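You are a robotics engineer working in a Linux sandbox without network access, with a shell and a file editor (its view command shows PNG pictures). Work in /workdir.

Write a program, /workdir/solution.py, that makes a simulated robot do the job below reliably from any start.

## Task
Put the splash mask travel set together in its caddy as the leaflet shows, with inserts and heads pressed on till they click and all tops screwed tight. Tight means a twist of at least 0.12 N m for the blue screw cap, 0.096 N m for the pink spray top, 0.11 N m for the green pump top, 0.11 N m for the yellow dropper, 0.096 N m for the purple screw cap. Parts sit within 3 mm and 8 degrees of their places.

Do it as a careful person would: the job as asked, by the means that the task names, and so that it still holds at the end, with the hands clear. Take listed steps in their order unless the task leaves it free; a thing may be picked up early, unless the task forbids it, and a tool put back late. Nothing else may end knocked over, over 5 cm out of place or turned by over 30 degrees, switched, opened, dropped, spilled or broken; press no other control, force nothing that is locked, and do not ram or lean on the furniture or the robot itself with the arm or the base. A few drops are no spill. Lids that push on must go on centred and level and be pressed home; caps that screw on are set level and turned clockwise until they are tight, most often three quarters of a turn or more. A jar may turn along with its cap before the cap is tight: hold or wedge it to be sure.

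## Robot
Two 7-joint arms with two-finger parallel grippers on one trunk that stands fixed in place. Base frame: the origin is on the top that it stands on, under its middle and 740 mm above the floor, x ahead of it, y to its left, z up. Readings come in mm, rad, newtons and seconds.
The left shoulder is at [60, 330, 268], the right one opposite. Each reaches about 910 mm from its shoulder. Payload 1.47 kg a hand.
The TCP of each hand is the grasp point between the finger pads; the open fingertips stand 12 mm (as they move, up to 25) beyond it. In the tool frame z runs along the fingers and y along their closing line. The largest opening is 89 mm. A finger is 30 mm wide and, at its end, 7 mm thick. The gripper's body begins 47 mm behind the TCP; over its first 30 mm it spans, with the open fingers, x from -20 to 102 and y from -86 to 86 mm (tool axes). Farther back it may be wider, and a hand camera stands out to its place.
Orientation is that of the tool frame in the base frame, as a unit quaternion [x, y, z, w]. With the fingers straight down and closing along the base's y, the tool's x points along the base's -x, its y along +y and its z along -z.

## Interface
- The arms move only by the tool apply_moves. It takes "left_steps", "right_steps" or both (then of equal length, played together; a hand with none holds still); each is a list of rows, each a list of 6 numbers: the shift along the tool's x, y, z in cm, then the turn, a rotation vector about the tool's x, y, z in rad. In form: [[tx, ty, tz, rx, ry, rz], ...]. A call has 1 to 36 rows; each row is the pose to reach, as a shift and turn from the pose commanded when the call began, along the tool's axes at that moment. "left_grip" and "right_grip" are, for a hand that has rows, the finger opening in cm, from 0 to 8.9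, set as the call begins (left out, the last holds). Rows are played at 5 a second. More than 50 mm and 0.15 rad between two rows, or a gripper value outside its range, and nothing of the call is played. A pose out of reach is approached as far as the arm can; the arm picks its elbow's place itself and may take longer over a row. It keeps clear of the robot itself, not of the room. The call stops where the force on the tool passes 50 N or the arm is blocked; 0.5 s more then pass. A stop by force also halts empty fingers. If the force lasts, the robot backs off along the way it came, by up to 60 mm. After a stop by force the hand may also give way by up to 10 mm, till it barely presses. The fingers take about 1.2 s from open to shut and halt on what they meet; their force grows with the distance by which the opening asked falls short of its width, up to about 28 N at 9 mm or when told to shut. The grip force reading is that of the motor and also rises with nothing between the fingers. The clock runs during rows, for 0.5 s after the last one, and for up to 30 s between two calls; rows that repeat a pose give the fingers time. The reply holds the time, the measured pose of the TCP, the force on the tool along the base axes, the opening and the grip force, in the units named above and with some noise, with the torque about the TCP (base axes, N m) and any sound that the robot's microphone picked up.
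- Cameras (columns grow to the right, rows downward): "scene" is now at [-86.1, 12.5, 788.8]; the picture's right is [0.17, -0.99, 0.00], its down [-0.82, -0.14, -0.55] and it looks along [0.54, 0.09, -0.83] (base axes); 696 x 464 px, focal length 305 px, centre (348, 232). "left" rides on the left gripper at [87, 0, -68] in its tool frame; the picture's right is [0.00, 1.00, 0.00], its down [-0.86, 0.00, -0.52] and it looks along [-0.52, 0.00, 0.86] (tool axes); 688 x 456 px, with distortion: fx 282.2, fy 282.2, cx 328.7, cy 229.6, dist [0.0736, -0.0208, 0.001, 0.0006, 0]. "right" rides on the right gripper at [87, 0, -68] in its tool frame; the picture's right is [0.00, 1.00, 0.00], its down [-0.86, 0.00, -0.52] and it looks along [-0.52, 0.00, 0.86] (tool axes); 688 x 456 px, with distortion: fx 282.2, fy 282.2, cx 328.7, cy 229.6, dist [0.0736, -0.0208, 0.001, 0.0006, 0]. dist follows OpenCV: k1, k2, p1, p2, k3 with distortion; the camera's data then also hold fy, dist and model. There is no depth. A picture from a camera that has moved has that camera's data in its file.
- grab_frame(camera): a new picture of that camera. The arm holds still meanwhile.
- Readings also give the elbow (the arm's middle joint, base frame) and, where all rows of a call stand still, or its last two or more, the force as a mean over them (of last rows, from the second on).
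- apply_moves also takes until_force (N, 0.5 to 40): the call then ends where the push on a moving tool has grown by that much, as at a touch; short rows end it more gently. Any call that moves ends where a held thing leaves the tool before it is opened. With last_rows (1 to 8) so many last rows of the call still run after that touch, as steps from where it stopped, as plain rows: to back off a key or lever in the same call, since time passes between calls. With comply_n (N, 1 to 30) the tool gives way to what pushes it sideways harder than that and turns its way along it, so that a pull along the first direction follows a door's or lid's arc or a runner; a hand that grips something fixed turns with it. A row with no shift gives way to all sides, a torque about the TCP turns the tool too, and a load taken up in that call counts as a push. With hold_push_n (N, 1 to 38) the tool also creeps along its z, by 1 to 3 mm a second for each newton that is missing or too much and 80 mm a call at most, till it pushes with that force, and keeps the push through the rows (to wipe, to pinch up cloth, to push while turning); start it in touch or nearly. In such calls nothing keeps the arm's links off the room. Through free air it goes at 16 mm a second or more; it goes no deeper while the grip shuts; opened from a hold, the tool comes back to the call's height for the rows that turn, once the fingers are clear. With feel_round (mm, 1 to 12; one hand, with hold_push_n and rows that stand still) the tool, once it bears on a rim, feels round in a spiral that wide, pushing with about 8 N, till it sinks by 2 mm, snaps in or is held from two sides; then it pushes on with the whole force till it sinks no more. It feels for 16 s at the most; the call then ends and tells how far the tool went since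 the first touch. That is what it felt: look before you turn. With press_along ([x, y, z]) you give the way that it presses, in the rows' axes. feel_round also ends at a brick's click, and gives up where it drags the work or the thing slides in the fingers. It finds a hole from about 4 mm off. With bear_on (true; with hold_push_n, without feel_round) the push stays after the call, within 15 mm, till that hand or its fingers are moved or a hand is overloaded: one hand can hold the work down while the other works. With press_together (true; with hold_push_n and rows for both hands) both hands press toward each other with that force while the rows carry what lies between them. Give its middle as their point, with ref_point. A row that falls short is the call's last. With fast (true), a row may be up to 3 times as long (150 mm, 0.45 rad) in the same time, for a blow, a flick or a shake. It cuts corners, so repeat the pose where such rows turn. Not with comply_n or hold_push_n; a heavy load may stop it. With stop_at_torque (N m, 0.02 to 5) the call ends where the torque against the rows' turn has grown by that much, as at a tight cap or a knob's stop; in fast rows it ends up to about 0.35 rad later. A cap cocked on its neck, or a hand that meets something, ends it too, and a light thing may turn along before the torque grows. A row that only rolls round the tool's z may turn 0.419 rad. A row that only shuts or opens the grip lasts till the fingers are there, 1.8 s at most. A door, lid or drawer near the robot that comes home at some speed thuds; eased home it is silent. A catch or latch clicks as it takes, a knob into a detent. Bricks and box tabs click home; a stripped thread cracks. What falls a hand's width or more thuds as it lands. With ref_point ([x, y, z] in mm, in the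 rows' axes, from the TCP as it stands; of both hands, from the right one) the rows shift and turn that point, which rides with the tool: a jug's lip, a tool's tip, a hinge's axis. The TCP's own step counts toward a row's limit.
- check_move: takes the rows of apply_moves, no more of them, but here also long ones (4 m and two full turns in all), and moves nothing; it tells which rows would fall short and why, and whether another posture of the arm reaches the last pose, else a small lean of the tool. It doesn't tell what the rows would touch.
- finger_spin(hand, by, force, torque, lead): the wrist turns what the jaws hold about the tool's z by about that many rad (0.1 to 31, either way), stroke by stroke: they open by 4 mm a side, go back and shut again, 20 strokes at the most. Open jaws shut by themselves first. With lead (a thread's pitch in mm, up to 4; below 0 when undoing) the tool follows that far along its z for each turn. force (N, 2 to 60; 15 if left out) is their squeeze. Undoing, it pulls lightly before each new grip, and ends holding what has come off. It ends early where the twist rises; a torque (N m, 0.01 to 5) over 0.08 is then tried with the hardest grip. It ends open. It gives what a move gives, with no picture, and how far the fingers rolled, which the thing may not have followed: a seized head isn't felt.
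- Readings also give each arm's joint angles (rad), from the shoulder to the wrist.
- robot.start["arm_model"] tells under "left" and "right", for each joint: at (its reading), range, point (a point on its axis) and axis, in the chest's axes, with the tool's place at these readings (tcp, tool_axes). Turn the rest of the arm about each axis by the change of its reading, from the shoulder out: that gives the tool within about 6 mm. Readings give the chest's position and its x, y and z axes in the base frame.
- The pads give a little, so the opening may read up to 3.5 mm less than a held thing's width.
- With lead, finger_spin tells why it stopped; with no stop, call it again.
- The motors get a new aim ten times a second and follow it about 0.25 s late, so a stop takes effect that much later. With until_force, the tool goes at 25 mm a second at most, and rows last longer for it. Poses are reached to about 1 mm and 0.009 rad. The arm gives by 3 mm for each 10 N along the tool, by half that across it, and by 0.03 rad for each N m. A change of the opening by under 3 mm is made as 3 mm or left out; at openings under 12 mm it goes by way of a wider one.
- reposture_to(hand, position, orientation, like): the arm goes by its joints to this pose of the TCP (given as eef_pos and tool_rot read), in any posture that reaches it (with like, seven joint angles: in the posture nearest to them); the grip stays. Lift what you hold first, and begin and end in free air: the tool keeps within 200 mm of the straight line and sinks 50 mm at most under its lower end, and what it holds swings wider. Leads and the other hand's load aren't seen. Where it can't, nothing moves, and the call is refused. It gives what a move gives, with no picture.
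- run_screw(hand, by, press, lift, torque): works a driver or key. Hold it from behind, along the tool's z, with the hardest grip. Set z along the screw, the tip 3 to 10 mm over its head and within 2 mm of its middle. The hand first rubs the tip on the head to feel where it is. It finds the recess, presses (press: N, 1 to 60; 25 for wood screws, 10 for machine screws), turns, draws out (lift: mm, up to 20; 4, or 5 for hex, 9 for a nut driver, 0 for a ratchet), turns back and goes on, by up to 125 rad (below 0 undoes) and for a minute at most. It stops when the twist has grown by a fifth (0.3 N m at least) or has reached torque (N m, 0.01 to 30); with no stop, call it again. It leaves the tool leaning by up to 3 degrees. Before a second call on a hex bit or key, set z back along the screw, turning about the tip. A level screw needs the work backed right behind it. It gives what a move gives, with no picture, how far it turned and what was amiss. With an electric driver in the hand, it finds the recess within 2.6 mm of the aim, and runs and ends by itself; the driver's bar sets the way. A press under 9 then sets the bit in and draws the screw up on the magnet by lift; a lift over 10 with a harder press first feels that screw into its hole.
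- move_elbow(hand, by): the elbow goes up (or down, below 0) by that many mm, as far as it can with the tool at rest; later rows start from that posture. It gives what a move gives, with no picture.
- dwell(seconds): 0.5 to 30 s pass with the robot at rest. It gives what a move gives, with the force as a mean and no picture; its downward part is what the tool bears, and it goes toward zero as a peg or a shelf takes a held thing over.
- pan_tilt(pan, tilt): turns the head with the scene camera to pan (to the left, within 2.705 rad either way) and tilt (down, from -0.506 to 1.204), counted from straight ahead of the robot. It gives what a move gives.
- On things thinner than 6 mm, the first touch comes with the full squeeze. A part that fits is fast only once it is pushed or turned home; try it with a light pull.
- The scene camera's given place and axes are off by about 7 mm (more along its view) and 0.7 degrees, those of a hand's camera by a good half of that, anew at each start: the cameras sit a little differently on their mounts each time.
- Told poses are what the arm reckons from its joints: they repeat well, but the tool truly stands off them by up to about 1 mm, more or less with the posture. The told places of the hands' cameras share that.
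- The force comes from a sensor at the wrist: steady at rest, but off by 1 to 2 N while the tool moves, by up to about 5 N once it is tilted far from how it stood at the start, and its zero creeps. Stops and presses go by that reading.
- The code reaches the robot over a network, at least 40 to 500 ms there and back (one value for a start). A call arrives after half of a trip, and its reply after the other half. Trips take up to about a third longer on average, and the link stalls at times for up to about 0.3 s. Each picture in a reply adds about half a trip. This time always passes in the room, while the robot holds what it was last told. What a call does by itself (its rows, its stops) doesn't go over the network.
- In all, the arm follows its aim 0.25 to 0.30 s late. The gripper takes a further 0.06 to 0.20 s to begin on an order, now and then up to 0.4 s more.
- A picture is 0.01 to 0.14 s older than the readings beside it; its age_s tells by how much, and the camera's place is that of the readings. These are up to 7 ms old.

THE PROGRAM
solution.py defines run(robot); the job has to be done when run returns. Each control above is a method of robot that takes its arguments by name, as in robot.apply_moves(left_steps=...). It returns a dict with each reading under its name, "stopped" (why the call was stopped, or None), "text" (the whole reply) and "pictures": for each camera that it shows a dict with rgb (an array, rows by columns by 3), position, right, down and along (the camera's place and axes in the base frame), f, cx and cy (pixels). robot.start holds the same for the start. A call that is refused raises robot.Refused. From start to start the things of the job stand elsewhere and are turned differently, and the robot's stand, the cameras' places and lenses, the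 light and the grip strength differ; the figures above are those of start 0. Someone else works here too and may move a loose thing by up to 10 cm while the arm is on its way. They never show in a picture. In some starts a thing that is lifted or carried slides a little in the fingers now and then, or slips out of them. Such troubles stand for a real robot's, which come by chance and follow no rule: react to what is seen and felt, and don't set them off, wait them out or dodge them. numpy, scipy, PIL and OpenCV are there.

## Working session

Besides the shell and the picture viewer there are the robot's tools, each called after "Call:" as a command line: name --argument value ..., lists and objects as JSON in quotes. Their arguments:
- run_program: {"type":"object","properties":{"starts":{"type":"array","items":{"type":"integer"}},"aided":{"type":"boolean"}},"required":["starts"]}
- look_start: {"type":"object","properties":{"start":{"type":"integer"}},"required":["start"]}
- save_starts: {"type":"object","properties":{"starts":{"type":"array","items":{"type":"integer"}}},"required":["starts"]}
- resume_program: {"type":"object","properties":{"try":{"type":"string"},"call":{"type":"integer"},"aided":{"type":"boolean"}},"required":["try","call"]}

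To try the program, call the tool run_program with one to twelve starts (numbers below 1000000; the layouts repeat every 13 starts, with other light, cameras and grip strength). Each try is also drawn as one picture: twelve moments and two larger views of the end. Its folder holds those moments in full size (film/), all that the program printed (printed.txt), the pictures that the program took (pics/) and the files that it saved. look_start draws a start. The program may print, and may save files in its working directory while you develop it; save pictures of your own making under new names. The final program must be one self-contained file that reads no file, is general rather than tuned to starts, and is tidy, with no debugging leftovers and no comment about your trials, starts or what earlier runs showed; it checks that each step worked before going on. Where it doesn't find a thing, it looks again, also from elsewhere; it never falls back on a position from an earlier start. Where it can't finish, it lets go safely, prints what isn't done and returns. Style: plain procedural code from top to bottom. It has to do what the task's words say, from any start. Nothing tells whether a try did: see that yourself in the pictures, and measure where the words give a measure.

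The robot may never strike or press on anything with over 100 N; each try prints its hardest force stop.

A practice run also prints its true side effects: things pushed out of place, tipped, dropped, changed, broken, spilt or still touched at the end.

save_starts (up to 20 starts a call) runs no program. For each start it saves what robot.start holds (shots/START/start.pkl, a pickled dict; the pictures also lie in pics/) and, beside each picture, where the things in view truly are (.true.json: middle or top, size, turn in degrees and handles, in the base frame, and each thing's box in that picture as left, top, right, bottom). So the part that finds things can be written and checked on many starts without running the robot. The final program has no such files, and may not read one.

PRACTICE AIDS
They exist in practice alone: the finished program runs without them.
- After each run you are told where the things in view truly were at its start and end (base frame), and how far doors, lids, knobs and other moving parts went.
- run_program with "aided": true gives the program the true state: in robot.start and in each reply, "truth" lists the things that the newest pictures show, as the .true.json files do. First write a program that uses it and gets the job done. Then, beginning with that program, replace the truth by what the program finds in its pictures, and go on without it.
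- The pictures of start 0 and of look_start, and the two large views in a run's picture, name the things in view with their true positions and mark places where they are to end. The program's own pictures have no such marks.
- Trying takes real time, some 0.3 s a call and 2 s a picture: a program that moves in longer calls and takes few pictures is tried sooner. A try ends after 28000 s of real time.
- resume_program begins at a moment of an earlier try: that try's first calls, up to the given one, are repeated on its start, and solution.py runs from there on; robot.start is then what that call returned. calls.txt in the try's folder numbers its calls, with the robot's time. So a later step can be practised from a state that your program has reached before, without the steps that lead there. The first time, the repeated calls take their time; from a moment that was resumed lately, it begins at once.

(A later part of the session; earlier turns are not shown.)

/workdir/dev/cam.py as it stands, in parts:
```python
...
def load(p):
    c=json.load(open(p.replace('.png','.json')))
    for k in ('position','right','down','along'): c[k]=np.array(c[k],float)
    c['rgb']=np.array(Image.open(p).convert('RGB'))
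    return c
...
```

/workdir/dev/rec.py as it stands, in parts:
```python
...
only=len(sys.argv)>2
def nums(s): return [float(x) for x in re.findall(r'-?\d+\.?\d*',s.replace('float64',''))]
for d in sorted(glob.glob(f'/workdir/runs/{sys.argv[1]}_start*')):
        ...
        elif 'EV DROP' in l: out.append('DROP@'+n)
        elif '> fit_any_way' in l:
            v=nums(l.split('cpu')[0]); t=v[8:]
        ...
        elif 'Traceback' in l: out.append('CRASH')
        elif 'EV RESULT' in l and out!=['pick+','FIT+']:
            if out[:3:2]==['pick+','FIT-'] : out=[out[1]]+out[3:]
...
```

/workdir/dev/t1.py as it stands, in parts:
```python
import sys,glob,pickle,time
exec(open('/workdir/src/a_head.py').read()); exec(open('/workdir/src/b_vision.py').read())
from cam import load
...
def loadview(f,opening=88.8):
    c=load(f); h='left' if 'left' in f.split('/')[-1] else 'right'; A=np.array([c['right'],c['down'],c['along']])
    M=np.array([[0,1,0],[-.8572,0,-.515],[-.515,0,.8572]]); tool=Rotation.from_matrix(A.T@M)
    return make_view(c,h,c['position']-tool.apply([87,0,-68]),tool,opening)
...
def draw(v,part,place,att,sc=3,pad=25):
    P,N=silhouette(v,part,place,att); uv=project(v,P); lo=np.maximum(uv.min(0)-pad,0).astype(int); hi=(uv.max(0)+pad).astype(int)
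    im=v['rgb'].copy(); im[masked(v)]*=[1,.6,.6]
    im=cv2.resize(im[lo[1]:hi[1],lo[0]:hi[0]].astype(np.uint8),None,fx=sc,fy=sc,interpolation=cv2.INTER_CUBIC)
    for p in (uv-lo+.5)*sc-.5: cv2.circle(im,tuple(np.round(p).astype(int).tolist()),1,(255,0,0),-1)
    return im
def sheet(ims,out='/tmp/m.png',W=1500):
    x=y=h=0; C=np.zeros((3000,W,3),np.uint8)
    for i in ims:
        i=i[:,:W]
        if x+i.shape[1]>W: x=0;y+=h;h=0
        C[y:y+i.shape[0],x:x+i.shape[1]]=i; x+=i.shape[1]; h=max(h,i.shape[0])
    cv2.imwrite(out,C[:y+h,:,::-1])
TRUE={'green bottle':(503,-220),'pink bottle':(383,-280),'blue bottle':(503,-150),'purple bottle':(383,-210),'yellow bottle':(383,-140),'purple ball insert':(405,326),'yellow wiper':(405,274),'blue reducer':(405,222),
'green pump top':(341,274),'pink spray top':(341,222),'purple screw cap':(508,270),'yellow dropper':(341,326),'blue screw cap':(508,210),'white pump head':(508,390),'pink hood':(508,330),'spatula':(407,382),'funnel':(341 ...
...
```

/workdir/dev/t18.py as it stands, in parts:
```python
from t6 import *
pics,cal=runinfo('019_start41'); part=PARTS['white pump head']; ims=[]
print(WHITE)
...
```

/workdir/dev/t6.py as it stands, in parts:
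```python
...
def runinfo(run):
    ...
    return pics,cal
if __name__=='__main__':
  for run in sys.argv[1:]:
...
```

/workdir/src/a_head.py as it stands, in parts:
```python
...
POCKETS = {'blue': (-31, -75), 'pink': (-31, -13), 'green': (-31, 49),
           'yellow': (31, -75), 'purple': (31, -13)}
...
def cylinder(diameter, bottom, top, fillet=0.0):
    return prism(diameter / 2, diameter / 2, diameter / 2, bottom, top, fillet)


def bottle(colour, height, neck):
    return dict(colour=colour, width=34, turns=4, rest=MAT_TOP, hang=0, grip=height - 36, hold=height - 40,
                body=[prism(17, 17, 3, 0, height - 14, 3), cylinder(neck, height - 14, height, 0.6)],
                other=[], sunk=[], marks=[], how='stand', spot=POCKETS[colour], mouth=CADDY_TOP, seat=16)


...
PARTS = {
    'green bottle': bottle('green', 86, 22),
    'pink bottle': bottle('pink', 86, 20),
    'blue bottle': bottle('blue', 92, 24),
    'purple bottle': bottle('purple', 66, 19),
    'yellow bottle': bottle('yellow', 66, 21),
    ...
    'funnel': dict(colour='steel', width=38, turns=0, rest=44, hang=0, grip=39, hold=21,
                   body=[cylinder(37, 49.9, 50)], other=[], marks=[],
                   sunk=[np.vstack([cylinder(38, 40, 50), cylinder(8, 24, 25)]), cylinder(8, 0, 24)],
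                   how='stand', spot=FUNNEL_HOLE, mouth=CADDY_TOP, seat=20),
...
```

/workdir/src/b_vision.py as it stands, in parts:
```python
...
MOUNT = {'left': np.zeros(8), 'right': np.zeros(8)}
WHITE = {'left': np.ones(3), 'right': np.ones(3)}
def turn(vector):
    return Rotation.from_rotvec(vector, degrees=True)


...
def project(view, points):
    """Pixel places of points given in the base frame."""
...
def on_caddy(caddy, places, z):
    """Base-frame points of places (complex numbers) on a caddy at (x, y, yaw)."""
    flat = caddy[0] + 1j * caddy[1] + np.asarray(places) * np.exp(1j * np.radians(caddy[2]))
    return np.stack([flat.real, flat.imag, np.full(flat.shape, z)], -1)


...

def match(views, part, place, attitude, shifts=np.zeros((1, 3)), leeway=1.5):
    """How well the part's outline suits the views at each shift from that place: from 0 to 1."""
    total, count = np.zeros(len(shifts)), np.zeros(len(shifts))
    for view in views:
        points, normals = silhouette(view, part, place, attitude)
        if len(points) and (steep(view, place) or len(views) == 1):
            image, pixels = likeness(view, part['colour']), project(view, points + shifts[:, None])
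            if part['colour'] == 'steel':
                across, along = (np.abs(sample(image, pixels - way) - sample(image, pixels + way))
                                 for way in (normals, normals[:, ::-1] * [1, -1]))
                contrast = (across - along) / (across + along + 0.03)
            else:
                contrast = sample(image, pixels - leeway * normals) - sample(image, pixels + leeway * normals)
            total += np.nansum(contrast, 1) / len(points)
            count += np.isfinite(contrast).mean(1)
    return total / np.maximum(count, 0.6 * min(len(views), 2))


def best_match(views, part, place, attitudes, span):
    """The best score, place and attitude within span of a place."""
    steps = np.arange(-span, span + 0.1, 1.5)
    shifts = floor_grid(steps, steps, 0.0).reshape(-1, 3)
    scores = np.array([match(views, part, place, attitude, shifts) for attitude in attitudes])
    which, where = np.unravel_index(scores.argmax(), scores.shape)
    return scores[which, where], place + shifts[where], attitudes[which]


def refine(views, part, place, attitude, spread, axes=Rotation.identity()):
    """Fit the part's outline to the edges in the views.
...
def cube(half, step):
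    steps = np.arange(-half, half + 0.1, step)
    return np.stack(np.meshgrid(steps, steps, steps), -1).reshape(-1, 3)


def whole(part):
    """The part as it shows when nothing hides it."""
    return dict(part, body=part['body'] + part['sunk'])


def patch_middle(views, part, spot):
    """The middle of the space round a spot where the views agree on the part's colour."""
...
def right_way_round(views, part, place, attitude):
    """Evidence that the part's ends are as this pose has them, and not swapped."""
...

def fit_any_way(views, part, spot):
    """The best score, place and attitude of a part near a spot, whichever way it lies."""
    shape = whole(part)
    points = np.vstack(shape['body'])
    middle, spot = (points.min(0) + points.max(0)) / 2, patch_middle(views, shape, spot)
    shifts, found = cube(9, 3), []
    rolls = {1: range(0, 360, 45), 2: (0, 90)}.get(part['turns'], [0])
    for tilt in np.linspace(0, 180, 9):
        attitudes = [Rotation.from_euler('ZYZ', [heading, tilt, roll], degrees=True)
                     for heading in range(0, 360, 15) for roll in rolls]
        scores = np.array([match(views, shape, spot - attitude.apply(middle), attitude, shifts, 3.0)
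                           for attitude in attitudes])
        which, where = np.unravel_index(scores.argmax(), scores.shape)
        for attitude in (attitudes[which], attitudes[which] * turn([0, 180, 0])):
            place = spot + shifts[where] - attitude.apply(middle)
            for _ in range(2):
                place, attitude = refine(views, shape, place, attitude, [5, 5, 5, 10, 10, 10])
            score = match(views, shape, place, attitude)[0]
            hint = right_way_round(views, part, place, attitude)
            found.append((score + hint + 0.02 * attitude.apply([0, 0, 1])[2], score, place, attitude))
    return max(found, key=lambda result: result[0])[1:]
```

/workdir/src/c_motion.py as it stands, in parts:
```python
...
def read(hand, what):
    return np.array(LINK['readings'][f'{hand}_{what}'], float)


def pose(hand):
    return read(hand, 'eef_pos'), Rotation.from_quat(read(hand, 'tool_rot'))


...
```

```bash
cd /workdir && grep -B6 -A4 "^1331 " runs/019_start41/log.txt | cut -c1-260; grep -h "^1331 " runs/019_start41/calls.txt | cut -c1-300; python3 - <<'E'
import pickle,numpy as np
np.set_printoptions(precision=2,suppress=True,linewidth=170)
st=pickle.load(open('/workdir/shots/5/start.pkl','rb'))
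for h in ('right',):
    m=st['arm_model'][h]; print(m['at']); print(np.array(m['point'])); print(np.array(m['axis']))
E
ls runs/019_start41/film | tr '\n' ' '
```

```text
  > look_again (True, (array([ 503.62, -106.94,   36.02]), 41)) cpu16.5
  > choose_grip ((array([ -0.57,  -6.18, -12.51]), array([-45., 112.,   0.]), np.float64(18.0)), 'lean 28', 'room 7.9') cpu0.1
1329 2435.3 repo r [424.9, -142.5, 170.9] yaw-155.3 F [-0.8, 0.4, -0.2] Tz -0.02 op 88.4 j1 0.79 ex 79  
      J right [0.794, -0.131, -0.312, 2.351, -0.054, 0.918, 0.087]
1330 PIC {'camera': 'right'}
  > choose_grip ((array([ -0.57,  -6.18, -12.51]), array([-45., 112.,   0.]), np.float64(18.0)), 'lean 28', 'room 7.9') cpu0.1
1331 2439.1 repo r [606.1, -106.8, 205.7] yaw-161.3 F [-0.8, -0.7, 4.0] Tz -0.06 op 88.7 j1 0.71 ex 300  ['the right upper arm leant on something, up to 56 N', 'hardest press of base, trunk or arm so far: 55 N', 'upper arm on something outside); the commanded 
      J right [0.714, 1.162, -1.34, 0.703, 1.157, 2.131, -0.272]
1332 2441.0 appl r [605.5, -106.6, 201.3] yaw-161.1 F [-0.7, 0.4, 0.5] Tz 0.0 op 32.5 j1 0.70 ex 303 {'right_grip': np.float64(3.2)} ['hardest press of base, trunk or arm so far: 55 N']
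      off aim [-0.6  0.2 -4.4]
1333 2447.9 appl r [531.8, -94.9, 73.0] yaw-161.1 F [-0.4, 0.2, 0.6] Tz -0.01 op 32.5 j1 1.19 ex 211 {'until_force': 8} ['hardest press of base, trunk or arm so far: 55 N']
1331 2439.1 s reposture_to
[0.98314, -0.54315, -0.80704, 2.24257, -0.39741, 1.31493, -2.78258]
[[  60.  -330.     0. ]
 [  60.  -330.     0. ]
 [ -23.9 -456.   250.9]
 [  24.9 -451.2  269.6]
 [ 362.5 -356.3  252.1]
 [ 362.5 -356.3  252.1]
 [ 433.7 -329.7  155.1]]
[[ 0.    0.    1.  ]
 [-0.83  0.55  0.  ]
 [-0.29 -0.43  0.86]
 [-0.23  0.9   0.37]
 [ 0.91  0.34 -0.25]
 [-0.35  0.94 -0.  ]
 [ 0.   -0.   -1.  ]]
00_0s.png 01_86s.png 02_176s.png 03_337s.png 04_641s.png 05_880s.png 06_1084s.png 07_1485s.png 08_2026s.png 09_2495s.png 10_2914s.png 11_3324s.png 
```

```bash
cd /workdir/dev && cat > t19.py <<'E'
# dataset of look_round sets from injection runs
from t6 import *
def nums(s): return [float(x) for x in re.findall(r'-?\d+\.?\d*',s.replace('float64',''))]
D=[]
for d in sorted(glob.glob('/workdir/runs/019_start*'))+['/workdir/runs/018_start32']:
    run=d.split('/')[-1]; pics,cal=runinfo(run); L=open(d+'/log.txt').read().split('\n'); n=0; failed=[]; seen=set()
    for l in L:
        m=re.match(r'(\d+) ',l)
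        if m: n=int(m[1])
        if l.startswith('====='): cur=l[6:]
        if 'EV RESULT' in l and 'False' in l: failed.append(cur)
        if '> candidates' in l and '[[' in l: spots=eval(l[l.index('[['):l.index('cpu')]); k=0; surv=[p for p in pics if p['n']<=n][-12:]
        if '> fit_any_way' in l:
            v=nums(l.split('cpu')[0]); t=v[8:]; key=(cur,k,tuple(np.round(np.array(t[:3])/6)))
            if key not in seen and t:
                D.append(dict(run=run,n=n,name=cur,k=k,spot=np.array(spots[k]),pics=[p for p in pics if p['n']<=n][-4:],surv=surv,true=t,failed=list(failed),mount={h:MOUNT[h].copy() for h in MOUNT},white=dict(WHITE),cal=cal))
            seen.add(key); k+=1
pickle.dump(D,open('fallen.pkl','wb')); print(len(D))
E
python3 t19.py; cat > t20.py <<'E'
from t6 import *
D=pickle.load(open('/workdir/dev/fallen.pkl','rb'))
def setup(c):
    MOUNT.update(c['mount']); WHITE.update(c['white']); caddy=c['cal']['left']; dy=round((caddy[1]-40)/100)*100; known=[]; names=list(PARTS)
    for i,n in enumerate(names):
        p=PARTS[n]
        if n==c['name'] or n in c['failed']: continue
        if i<names.index(c['name']): pl,at=on_caddy(caddy,complex(*p['spot']),float(p['seat'])),turn([0,0,p.get('heading',0)])
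        else: pl,at=np.r_[np.array(TRUE[n])+[6.75*(n=='white pump head'),dy],p['rest']],turn([0,0,{'spatula':90,'white pump head':-90}.get(n,0)])
        known+=[pl+at.apply(q) for q in p['body']+p['other']]
    return known
def views(ps,known): return [dict(loadview(p['f'],p['op']),known=known) for p in ps]
def crop(v,pt,r=50,sc=2):
    uv=project(v,np.array(pt,float)).astype(int); im=np.pad(v['rgb'],((r,r),(r,r),(0,0)))
    if not(0<=uv[0]<688 and 0<=uv[1]<456): return np.zeros((2*r*sc,2*r*sc,3),np.uint8)
    return cv2.resize(im[uv[1]:uv[1]+2*r,uv[0]:uv[0]+2*r].astype(np.uint8),None,fx=sc,fy=sc,interpolation=cv2.INTER_CUBIC)
if __name__=='__main__':
    ims=[]
    for c in D:
        if (c['name']=='funnel' and c['k']==0) or (c['run'][-2:],c['n']) in (('40',168),('37',132),('41',112)):
            K=setup(c); print(c['run'],c['n'],c['name'],c['true'],c['spot'])
            if c['name']=='funnel':
                V=views(c['surv'],K); V.sort(key=lambda v:np.linalg.norm(v['eye'][:2]-c['true'][:2])); ims+=[crop(v,c['true'][:3],33,3) for v in V[:4]]
            else: ims+=[crop(v,c['true'][:3],99,1) for v in views(c['pics'],K)]
    sheet(ims,W=1590)
E
python3 t20.py
```

```text
57
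019_start37 132 blue bottle [467.0, -7.0, 57.0, -48.0, 90.0] [453.  -30.5  70. ]
019_start37 1301 funnel [443.0, 182.0, 20.0, 34.0, 70.0] [475.5  28.   38. ]
019_start38 815 funnel [423.0, 201.0, 89.0, 90.0, 0.0] [421.5 200.5 102. ]
019_start40 168 pink bottle [426.0, -234.0, 25.0, 24.0, 90.0] [ 417. -209.   38.]
019_start40 1244 funnel [359.0, 238.0, 89.0, 90.0, 0.0] [ 417.  -210.5   38. ]
019_start41 112 pink bottle [471.0, -26.0, 57.0, 102.0, 90.0] [445.5 -32.   70. ]
019_start41 1477 funnel [393.0, 217.0, 71.0, 96.0, 56.0] [474.  -36.5  38. ]
019_start41 1550 funnel [392.0, 220.0, 71.0, 81.0, 56.0] [474.  -36.5  38. ]
```

View /tmp/m.png

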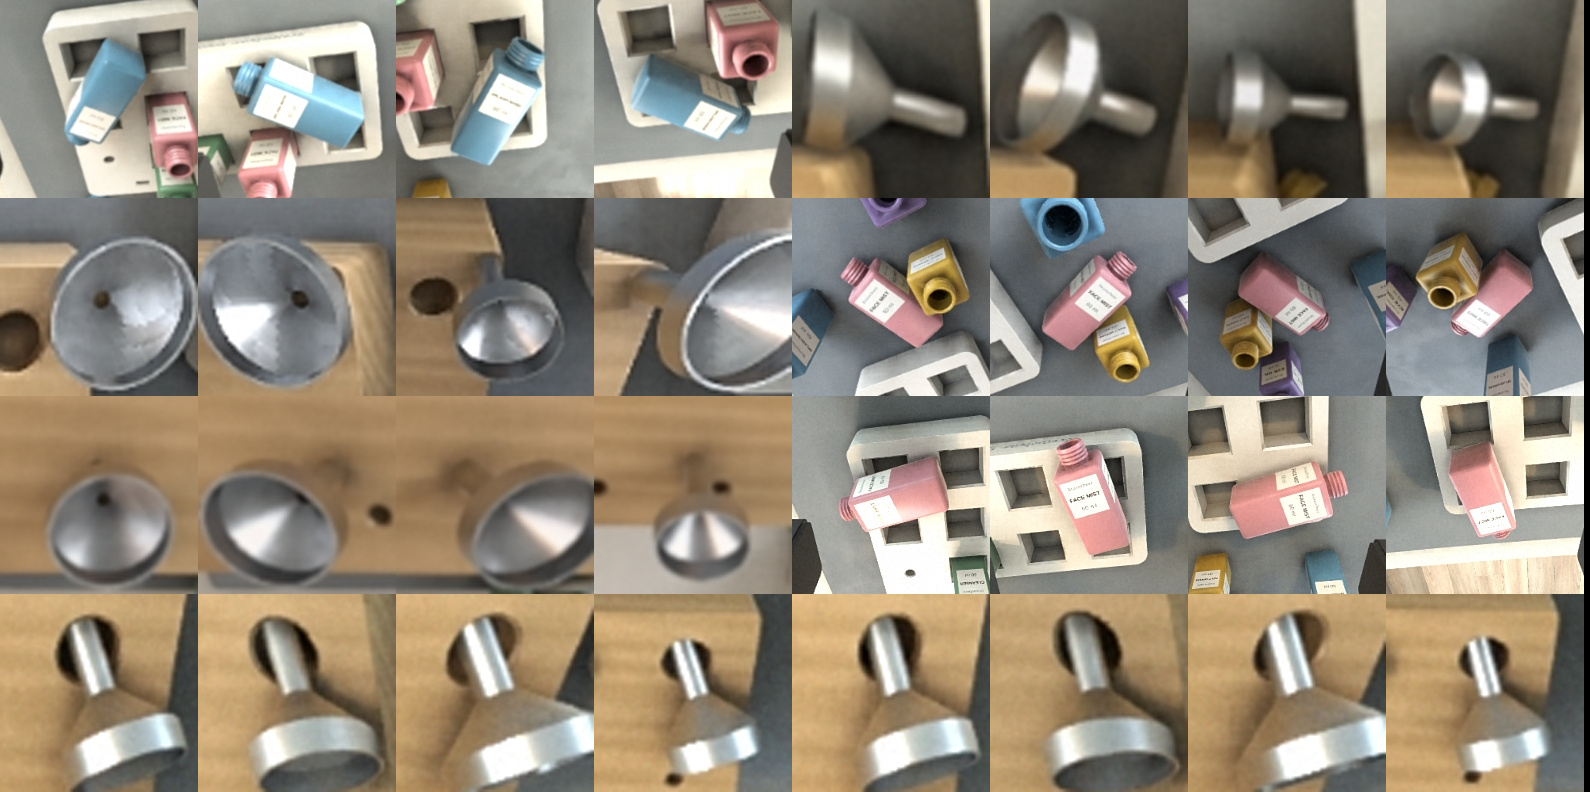

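```bash
cd /workdir && python3 - <<'E'
p='src/b_vision.py'; s=open(p).read()
old=s[s.index("def fit_any_way(views, part, spot):"):]
new='''def fit_any_way(views, part, spot):
    """The best score, place and attitude of a part near a spot, whichever way it lies."""
    shape, found = whole(part), []
    points = np.vstack(shape['body'])
    middle, spot = (points.min(0) + points.max(0)) / 2, patch_middle(views, shape, spot)
    along = np.outer([0, -15, -30] if 'label' in part else [0], [0, 0, -1])
    rolls = {1: range(0, 360, 45), 2: (0, 90)}.get(part['turns'], [0])
    for tilt in np.linspace(0, 180, 9):
        tries = [(spot + attitude.apply(offset - middle), attitude) for offset in along for roll in rolls
                 for attitude in [Rotation.from_euler('ZYZ', [heading, tilt, roll], degrees=True)
                                  for heading in range(0, 360, 15)]]
        scores = np.array([match(views, shape, place, attitude, cube(9, 3), 3.0) for place, attitude in tries])
        which, where = np.unravel_index(scores.argmax(), scores.shape)
        centre = tries[which][0] + tries[which][1].apply(middle) + cube(9, 3)[where]
        for attitude in (tries[which][1], tries[which][1] * turn([0, 180, 0])):
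            place = centre - attitude.apply(middle)
            for _ in range(3):
                place, attitude = refine(views, shape, place, attitude, [5, 5, 5, 10, 10, 10])
            score = match(views, shape, place, attitude)[0]
            hint = right_way_round(views, part, place, attitude)
            found.append((score + hint + 0.02 * attitude.apply([0, 0, 1])[2], score, place, attitude))
    return max(found, key=lambda result: result[0])[1:]
'''
open(p,'w').write(s.replace(old,new))
p='src/a_head.py'; s=open(p).read()
s=s.replace("other=[], sunk=[], marks=[], how='stand', spot=POCKETS[colour]","label=True, other=[], sunk=[], marks=[], how='stand', spot=POCKETS[colour]")
s=s.replace("""other=[], marks=[],
                   sunk=[np.vstack([cylinder(38, 40, 50), cylinder(8, 24, 25)]), cylinder(8, 0, 24)],""","""other=[], sunk=[],
                   marks=[np.vstack([cylinder(38, 40, 50), cylinder(8, 24, 25)]), cylinder(8, 0, 24)],""")
open(p,'w').write(s)
E
cd dev; cat > t21.py <<'E'
from t20 import *
from multiprocessing import Pool
def job(c):
    K=setup(c); V=views(c['pics'],K); part=PARTS[c['name']]; t=time.time()
    s,pl,at=fit_any_way(V,part,c['spot']); P=np.vstack(part['body']+part['other']+part['sunk']+part['marks']); mid=pl+at.apply((P.min(0)+P.max(0))/2)
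    tilt=np.degrees(np.arccos(at.apply([0,0,1])[2])); e=np.linalg.norm(mid-c['true'][:3]); near=np.linalg.norm(c['spot']-c['true'][:3])<45
    ok=e<3 and abs(tilt-c['true'][4])<7
    return ok,near,s,'%s %d %-18s s%.2f e%.0f t%.0f T%d hint %.2f cpu%.0f'%(c['run'][-2:],c['n'],c['name'],s,e,tilt,c['true'][4],right_way_round(V,part,pl,at),time.time()-t)
if __name__=='__main__':
    S=[c for c in D if len(sys.argv)<2 or any(a in c['name'] for a in sys.argv[1:])]
    R=Pool(2).map(job,S,1)
    for ok,near,s,l in R:
        if near and not ok: print('BAD',l)
    print('good',sorted(round(r[2],2) for r in R if r[0]).__repr__().replace('np.float64','')); print('false',[(r[3][8:20].strip(),float(round(r[2],2))) for r in R if not r[1]]); print(max(int(r[3].split('cpu')[1]) for r in R))
E
OMP_NUM_THREADS=1 python3 t21.py
```

```text
BAD 37 712 yellow wiper       s0.45 e2 t22 T68 hint 0.00 cpu6
BAD 38 815 funnel             s0.38 e7 t1 T0 hint 0.10 cpu7
BAD 40 168 pink bottle        s0.40 e34 t61 T90 hint 0.00 cpu12
BAD 40 506 yellow wiper       s0.68 e1 t173 T180 hint 0.00 cpu6
good [(0.37), (0.43), (0.44), (0.44), (0.5), (0.54), (0.55), (0.56), (0.61), (0.61), (0.62), (0.62), (0.63), (0.64), (0.64), (0.65), (0.65), (0.66), (0.69), (0.7), (0.71), (0.71), (0.74), (0.74), (0.76), (0.76), (0.76), (0.78), (0.78), (0.78), (0.81), (0.84), (0.84), (0.87), (0.9), (0.91)]
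false [('lue bottle', 0.55), ('funnel', 0.45), ('funnel', 0.26), ('funnel', 0.43), ('funnel', 0.24), ('unnel', 0.17), ('unnel', 0.22), ('unnel', 0.3), ('funnel', 0.29), ('white pump h', 0.56), ('funnel', 0.4), ('funnel', 0.28), ('funnel', 0.24), ('funnel', 0.4), ('funnel', 0.39), ('funnel', 0.28), ('funnel', 0.43), ('funnel', 0.25)]
14
```

```bash
cd /workdir/dev; cat > t22.py <<'E'
from t20 import *
ims=[]
for c in D:
    if (c['run'][-2:],c['n']) in (('40',168),('37',712)):
        K=setup(c); V=views(c['pics'],K); part=PARTS[c['name']]; print(c['spot'],patch_middle(V,whole(part),c['spot']),c['true'])
        s,pl,at=fit_any_way(V,part,c['spot']); print(s,pl,at.apply([0,0,1]))
        ims+=[draw(v,whole(part),pl,at,sc=2 if 'bottle' in c['name'] else 4,pad=35 if 'bottle' in c['name'] else 20) for v in V]
sheet(ims)
E
python3 t22.py
```

```text
[397.5 181.   22. ] [395.97 180.68  16.23] [396.0, 183.0, 17.0, -86.0, 68.0]
0.4539001943035559 [395.58 181.86  15.4 ] [0.3  0.23 0.93]
[ 417. -209.   38.] [ 417.34 -210.99   24.78] [426.0, -234.0, 25.0, 24.0, 90.0]
0.399593777129897 [ 426.34 -201.23   20.06] [-0.68 -0.55  0.49]
```

View /tmp/m.png

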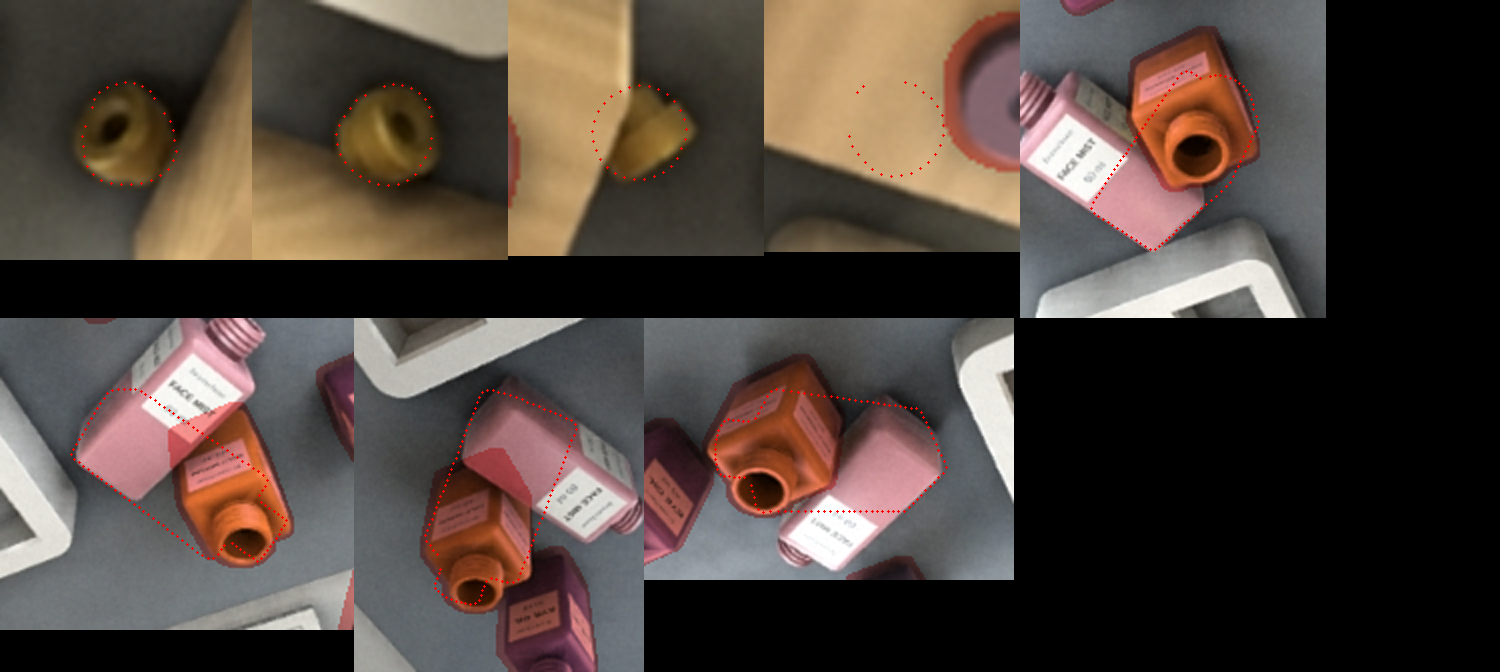

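```bash
cd /workdir && python3 - <<'E'
p='src/b_vision.py'; s=open(p).read()
s=s.replace('''def match(views, part, place, attitude, shifts=np.zeros((1, 3)), leeway=1.5):
    """How well the part's outline suits the views at each shift from that place: from 0 to 1."""
''','''def match(views, part, place, attitude, shifts=np.zeros((1, 3)), leeway=1.5, in_all=False):
    """How well the part's outline suits the views at each shift from that place: from 0 to 1.

    With in_all, every view is expected to show the part, so that a hidden outline counts against the pose.
    """
''')
s=s.replace("return total / np.maximum(count, 0.6 * min(len(views), 2))","return total / np.maximum(count, 0.9 * len(views) if in_all else 0.6 * min(len(views), 2))")
s=s.replace("cube(9, 3), 3.0) for place, attitude in tries])","shifts, 3.0, True) for place, attitude in tries])").replace("+ cube(9, 3)[where]","+ shifts[where]").replace("shape, found = whole(part), []","shape, shifts, found = whole(part), cube(9, 3), []")
s=s.replace("score = match(views, shape, place, attitude)[0]","score = match(views, shape, place, attitude, in_all=True)[0]")
s=s.replace("along = np.outer([0, -15, -30] if 'label' in part else [0], [0, 0, -1])","along = np.outer([0, 15, 30] if part['turns'] == 4 else [0], [0, 0, 1])  # a bottle's label hides its upper half")
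open(p,'w').write(s)
p='src/a_head.py'; s=open(p).read()
s=s.replace("label=True, ","")
open(p,'w').write(s)
E
cd dev; OMP_NUM_THREADS=1 python3 t21.py
```

```text
BAD 37 712 yellow wiper       s0.45 e2 t22 T68 hint 0.00 cpu6
BAD 38 815 funnel             s0.38 e7 t1 T0 hint 0.10 cpu7
BAD 40 506 yellow wiper       s0.66 e1 t173 T180 hint 0.00 cpu6
good [(0.27), (0.33), (0.36), (0.37), (0.39), (0.44), (0.44), (0.54), (0.55), (0.56), (0.57), (0.59), (0.61), (0.61), (0.62), (0.62), (0.63), (0.64), (0.64), (0.65), (0.66), (0.67), (0.67), (0.7), (0.71), (0.71), (0.73), (0.74), (0.76), (0.76), (0.77), (0.78), (0.78), (0.78), (0.79), (0.81), (0.82)]
false [('lue bottle', 0.55), ('funnel', 0.31), ('funnel', 0.26), ('funnel', 0.31), ('funnel', 0.16), ('unnel', 0.12), ('unnel', 0.23), ('unnel', 0.28), ('funnel', 0.29), ('white pump h', 0.47), ('funnel', 0.22), ('funnel', 0.28), ('funnel', 0.24), ('funnel', 0.32), ('funnel', 0.26), ('funnel', 0.28), ('funnel', 0.34), ('funnel', 0.25)]
14
```

```bash
cd /workdir && ls && wc -l src/* && cat src/a_head.py && cat build.sh
```

```text
__pycache__
build.sh
dev
pics
runs
shots
solution.py
src
start0
  114 src/a_head.py
  389 src/b_vision.py
  177 src/c_motion.py
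  492 src/d_job.py
   83 src/z_dev.py
 1255 total
"""Assemble the splash mask travel set in its caddy, in the order of the leaflet.

Lengths are in mm, angles in degrees, forces in N, unless a name says otherwise.
"""
import cv2
import numpy as np
from scipy.optimize import least_squares
from scipy.spatial.transform import Rotation

# ---------------------------------------------------------------- the product

MAT_TOP, CADDY_TOP, RACK_TOP = 8.0, 40.0, 64.0
CADDY_HALF, CADDY_CORNER, POCKET_HALF = (62.0, 108.0), 11.0, 17.5
# Places in the caddy's own frame, from the leaflet's plan.
POCKETS = {'blue': (-31, -75), 'pink': (-31, -13), 'green': (-31, 49),
           'yellow': (31, -75), 'purple': (31, -13)}
FUNNEL_HOLE, SPATULA_SLOT = (31, 49), (0, 91)
# Middle hue, half of the range, width of its soft edge and least saturation, once the caddy looks white.
COLOURS = {'blue': (205, 25, 15, 0.25), 'purple': (275, 38, 15, 0.15), 'pink': (348, 19, 10, 0.16),
           'yellow': (50, 11.5, 5, 0.26), 'green': (125, 52, 15, 0.15), 'copper': (11, 13, 5, 0.15)}


def rounded_box(half_x, half_y, corner, step=3.0):
    """Points round a rounded rectangle and their outward normals, as complex numbers."""
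    points, normals = [], []
    for quarter, (a, b) in enumerate([(half_x, half_y), (half_y, half_x)] * 2):
        side = np.arange(corner - b, b - corner, step)
        arc = np.exp(1j * np.linspace(0, np.pi / 2, 8, endpoint=False))
        points.append(np.r_[a + 1j * side, a - corner + 1j * (b - corner) + corner * arc] * 1j ** quarter)
        normals.append(np.r_[np.ones(len(side)), arc] * 1j ** quarter)
    return np.concatenate(points), np.concatenate(normals)


def prism(half_x, half_y, corner, bottom, top, fillet=0.0):
    """Surface points of an upright convex piece whose edges are rounded off."""
    rim, normals = rounded_box(half_x, half_y, corner, step=15)
    rings = [(rim - normals * fillet * inset, z) for inset, rise in ((1, 0), (0.3, 0.3), (0, 1))
             for z in (bottom + fillet * rise, top - fillet * rise)]
    return np.vstack([np.c_[ring.real, ring.imag, np.full(len(ring), z)] for ring, z in rings])


def cylinder(diameter, bottom, top, fillet=0.0):
    return prism(diameter / 2, diameter / 2, diameter / 2, bottom, top, fillet)


def bottle(colour, height, neck):
    return dict(colour=colour, width=34, turns=4, rest=MAT_TOP, hang=0, grip=height - 36, hold=height - 40,
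                body=[prism(17, 17, 3, 0, height - 14, 3), cylinder(neck, height - 14, height, 0.6)],
                other=[], sunk=[], marks=[], how='stand', spot=POCKETS[colour], mouth=CADDY_TOP, seat=16)


def insert(colour, width, plug, neck_top, other=()):
    return dict(colour=colour, width=width, turns=0, rest=RACK_TOP, hang=8, grip=1.5, hold=-1.5,
                body=[cylinder(width, 0, 8, 0.8)], other=list(other), sunk=[cylinder(plug, -8, 0, 0.5)],
                marks=list(other), how='press', spot=POCKETS[colour], mouth=neck_top, seat=neck_top)


def tube_top(colour, width, height, grip, tube, hang, other, **goal):
    return dict(colour=colour, width=width, turns=0, rest=RACK_TOP, hang=hang, grip=grip, hold=-3,
                body=[cylinder(width, 0, height, 0.8)], other=other, sunk=[],
                marks=other + [cylinder(tube, -hang, 0)], how='screw', spot=POCKETS[colour], **goal)


def cap(colour, width, height, grip, **goal):
    return dict(colour=colour, width=width, turns=0, rest=MAT_TOP, hang=0, grip=grip, hold=grip - 2.5,
                body=[cylinder(width, 0, height, 0.8)], other=[], sunk=[], marks=[],
                bore=width - 6.6, spot=POCKETS[colour], **goal)


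# The pump head is gripped from its back to its nozzle's tip, so that it cannot roll between the fingers.
# Its origin is midway between the two, this far off its axis; the nozzle lies along its y.
HEAD_AXIS = np.array([0.0, -6.75, 0.0])
NOZZLE = cylinder(6, 7, 22.5)[:, [0, 2, 1]] + [0, 0, 13.5]

# The parts in the leaflet's order. A part's origin is the middle of the face that it rests on.
#   body, other  its pieces that have its colour, and the remaining ones, as they show when it is laid out
#   sunk         pieces of its colour that the rack hides
#   marks, bore  what tells its two ends apart: the edges of these pieces, or a hole this wide in its lower end
#   turns        in how many ways it looks the same about its axis (0: it is round)
#   rest, seat   the origin's height as the part is laid out, and once it is fitted
#   hang, grip   how far it reaches below the origin; how far above it the fingertips take it
#   hold         up to what height a hand may hold it while the other hand takes it over
#   mouth        the height of what it goes into or over;  tight: the twist asked for, in N m
PARTS = {
    'green bottle': bottle('green', 86, 22),
    'pink bottle': bottle('pink', 86, 20),
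    'blue bottle': bottle('blue', 92, 24),
    'purple bottle': bottle('purple', 66, 19),
    'yellow bottle': bottle('yellow', 66, 21),
    'purple ball insert': insert('purple', 18, 12.4, 82, [cylinder(11.5, 8, 14, 3)]),
    'yellow wiper': insert('yellow', 20, 14.4, 82),
    'blue reducer': insert('blue', 23.2, 17.2, 108),
    'green pump top': tube_top('green', 30, 18, 3, 4, 48, [cylinder(15, 18, 25), cylinder(6, 25, 35)],
                               mouth=102, seat=89, tight=0.11),
    'pink spray top': tube_top('pink', 28, 18, 3, 3.2, 48, [cylinder(15, 18, 39)], mouth=102, seat=89, tight=0.096),
    'purple screw cap': cap('purple', 26.7, 33, 14, how='screw', mouth=96, seat=69, tight=0.096),
    'yellow dropper': tube_top('yellow', 28.8, 27, 10, 5.5, 36, [cylinder(14.5, 27, 54, 5)],
                               mouth=90, seat=69, tight=0.11),
    'blue screw cap': cap('blue', 32, 27, 11, how='screw', mouth=116, seat=95, tight=0.12),
    'white pump head': dict(colour='white', width=31.5, turns=1, rest=MAT_TOP, hang=0, grip=8, hold=5.5,
                            body=[cylinder(18, 0, 18, 0.4) + HEAD_AXIS, NOZZLE + HEAD_AXIS], other=[], sunk=[],
                            marks=[], bore=6.5, how='press', heading=-90,
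                            spot=(POCKETS['green'][0] - HEAD_AXIS[1], POCKETS['green'][1]), mouth=124, seat=114),
    'pink hood': cap('pink', 22.8, 26, 10, how='press', mouth=128, seat=107),
    'spatula': dict(colour='copper', width=4, turns=2, rest=44, hang=0, grip=60, hold=50,
                    body=[prism(6, 1.7, 1.2, 55, 80, 1.2)], other=[], sunk=[prism(6, 1.7, 1.2, 0, 55)], marks=[],
                    how='stand', spot=SPATULA_SLOT, mouth=CADDY_TOP, seat=20),
    'funnel': dict(colour='steel', width=38, turns=0, rest=44, hang=0, grip=39, hold=21,
                   body=[cylinder(37, 49.9, 50)], other=[], sunk=[],
                   marks=[np.vstack([cylinder(38, 40, 50), cylinder(8, 24, 25)]), cylinder(8, 0, 24)],
                   how='stand', spot=FUNNEL_HOLE, mouth=CADDY_TOP, seat=20),
}
# The spatula leans, so its slot in the rack tells where to take it.
RACK_SLOT = dict(colour='dark', turns=2, body=[prism(7.75, 3.75, 0.5, 19.9, 20)], other=[])
#!/bin/bash
# usage: build.sh [extra files]  (dev build adds src/z_dev.py)
cd /workdir; : > solution.py
for f in src/a_head.py src/b_vision.py src/c_motion.py src/d_job.py "$@"; do [ -s solution.py ] && printf '\n\n' >> solution.py; cat $f >> solution.py; done
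python3 -m py_compile solution.py && wc -l solution.py
```

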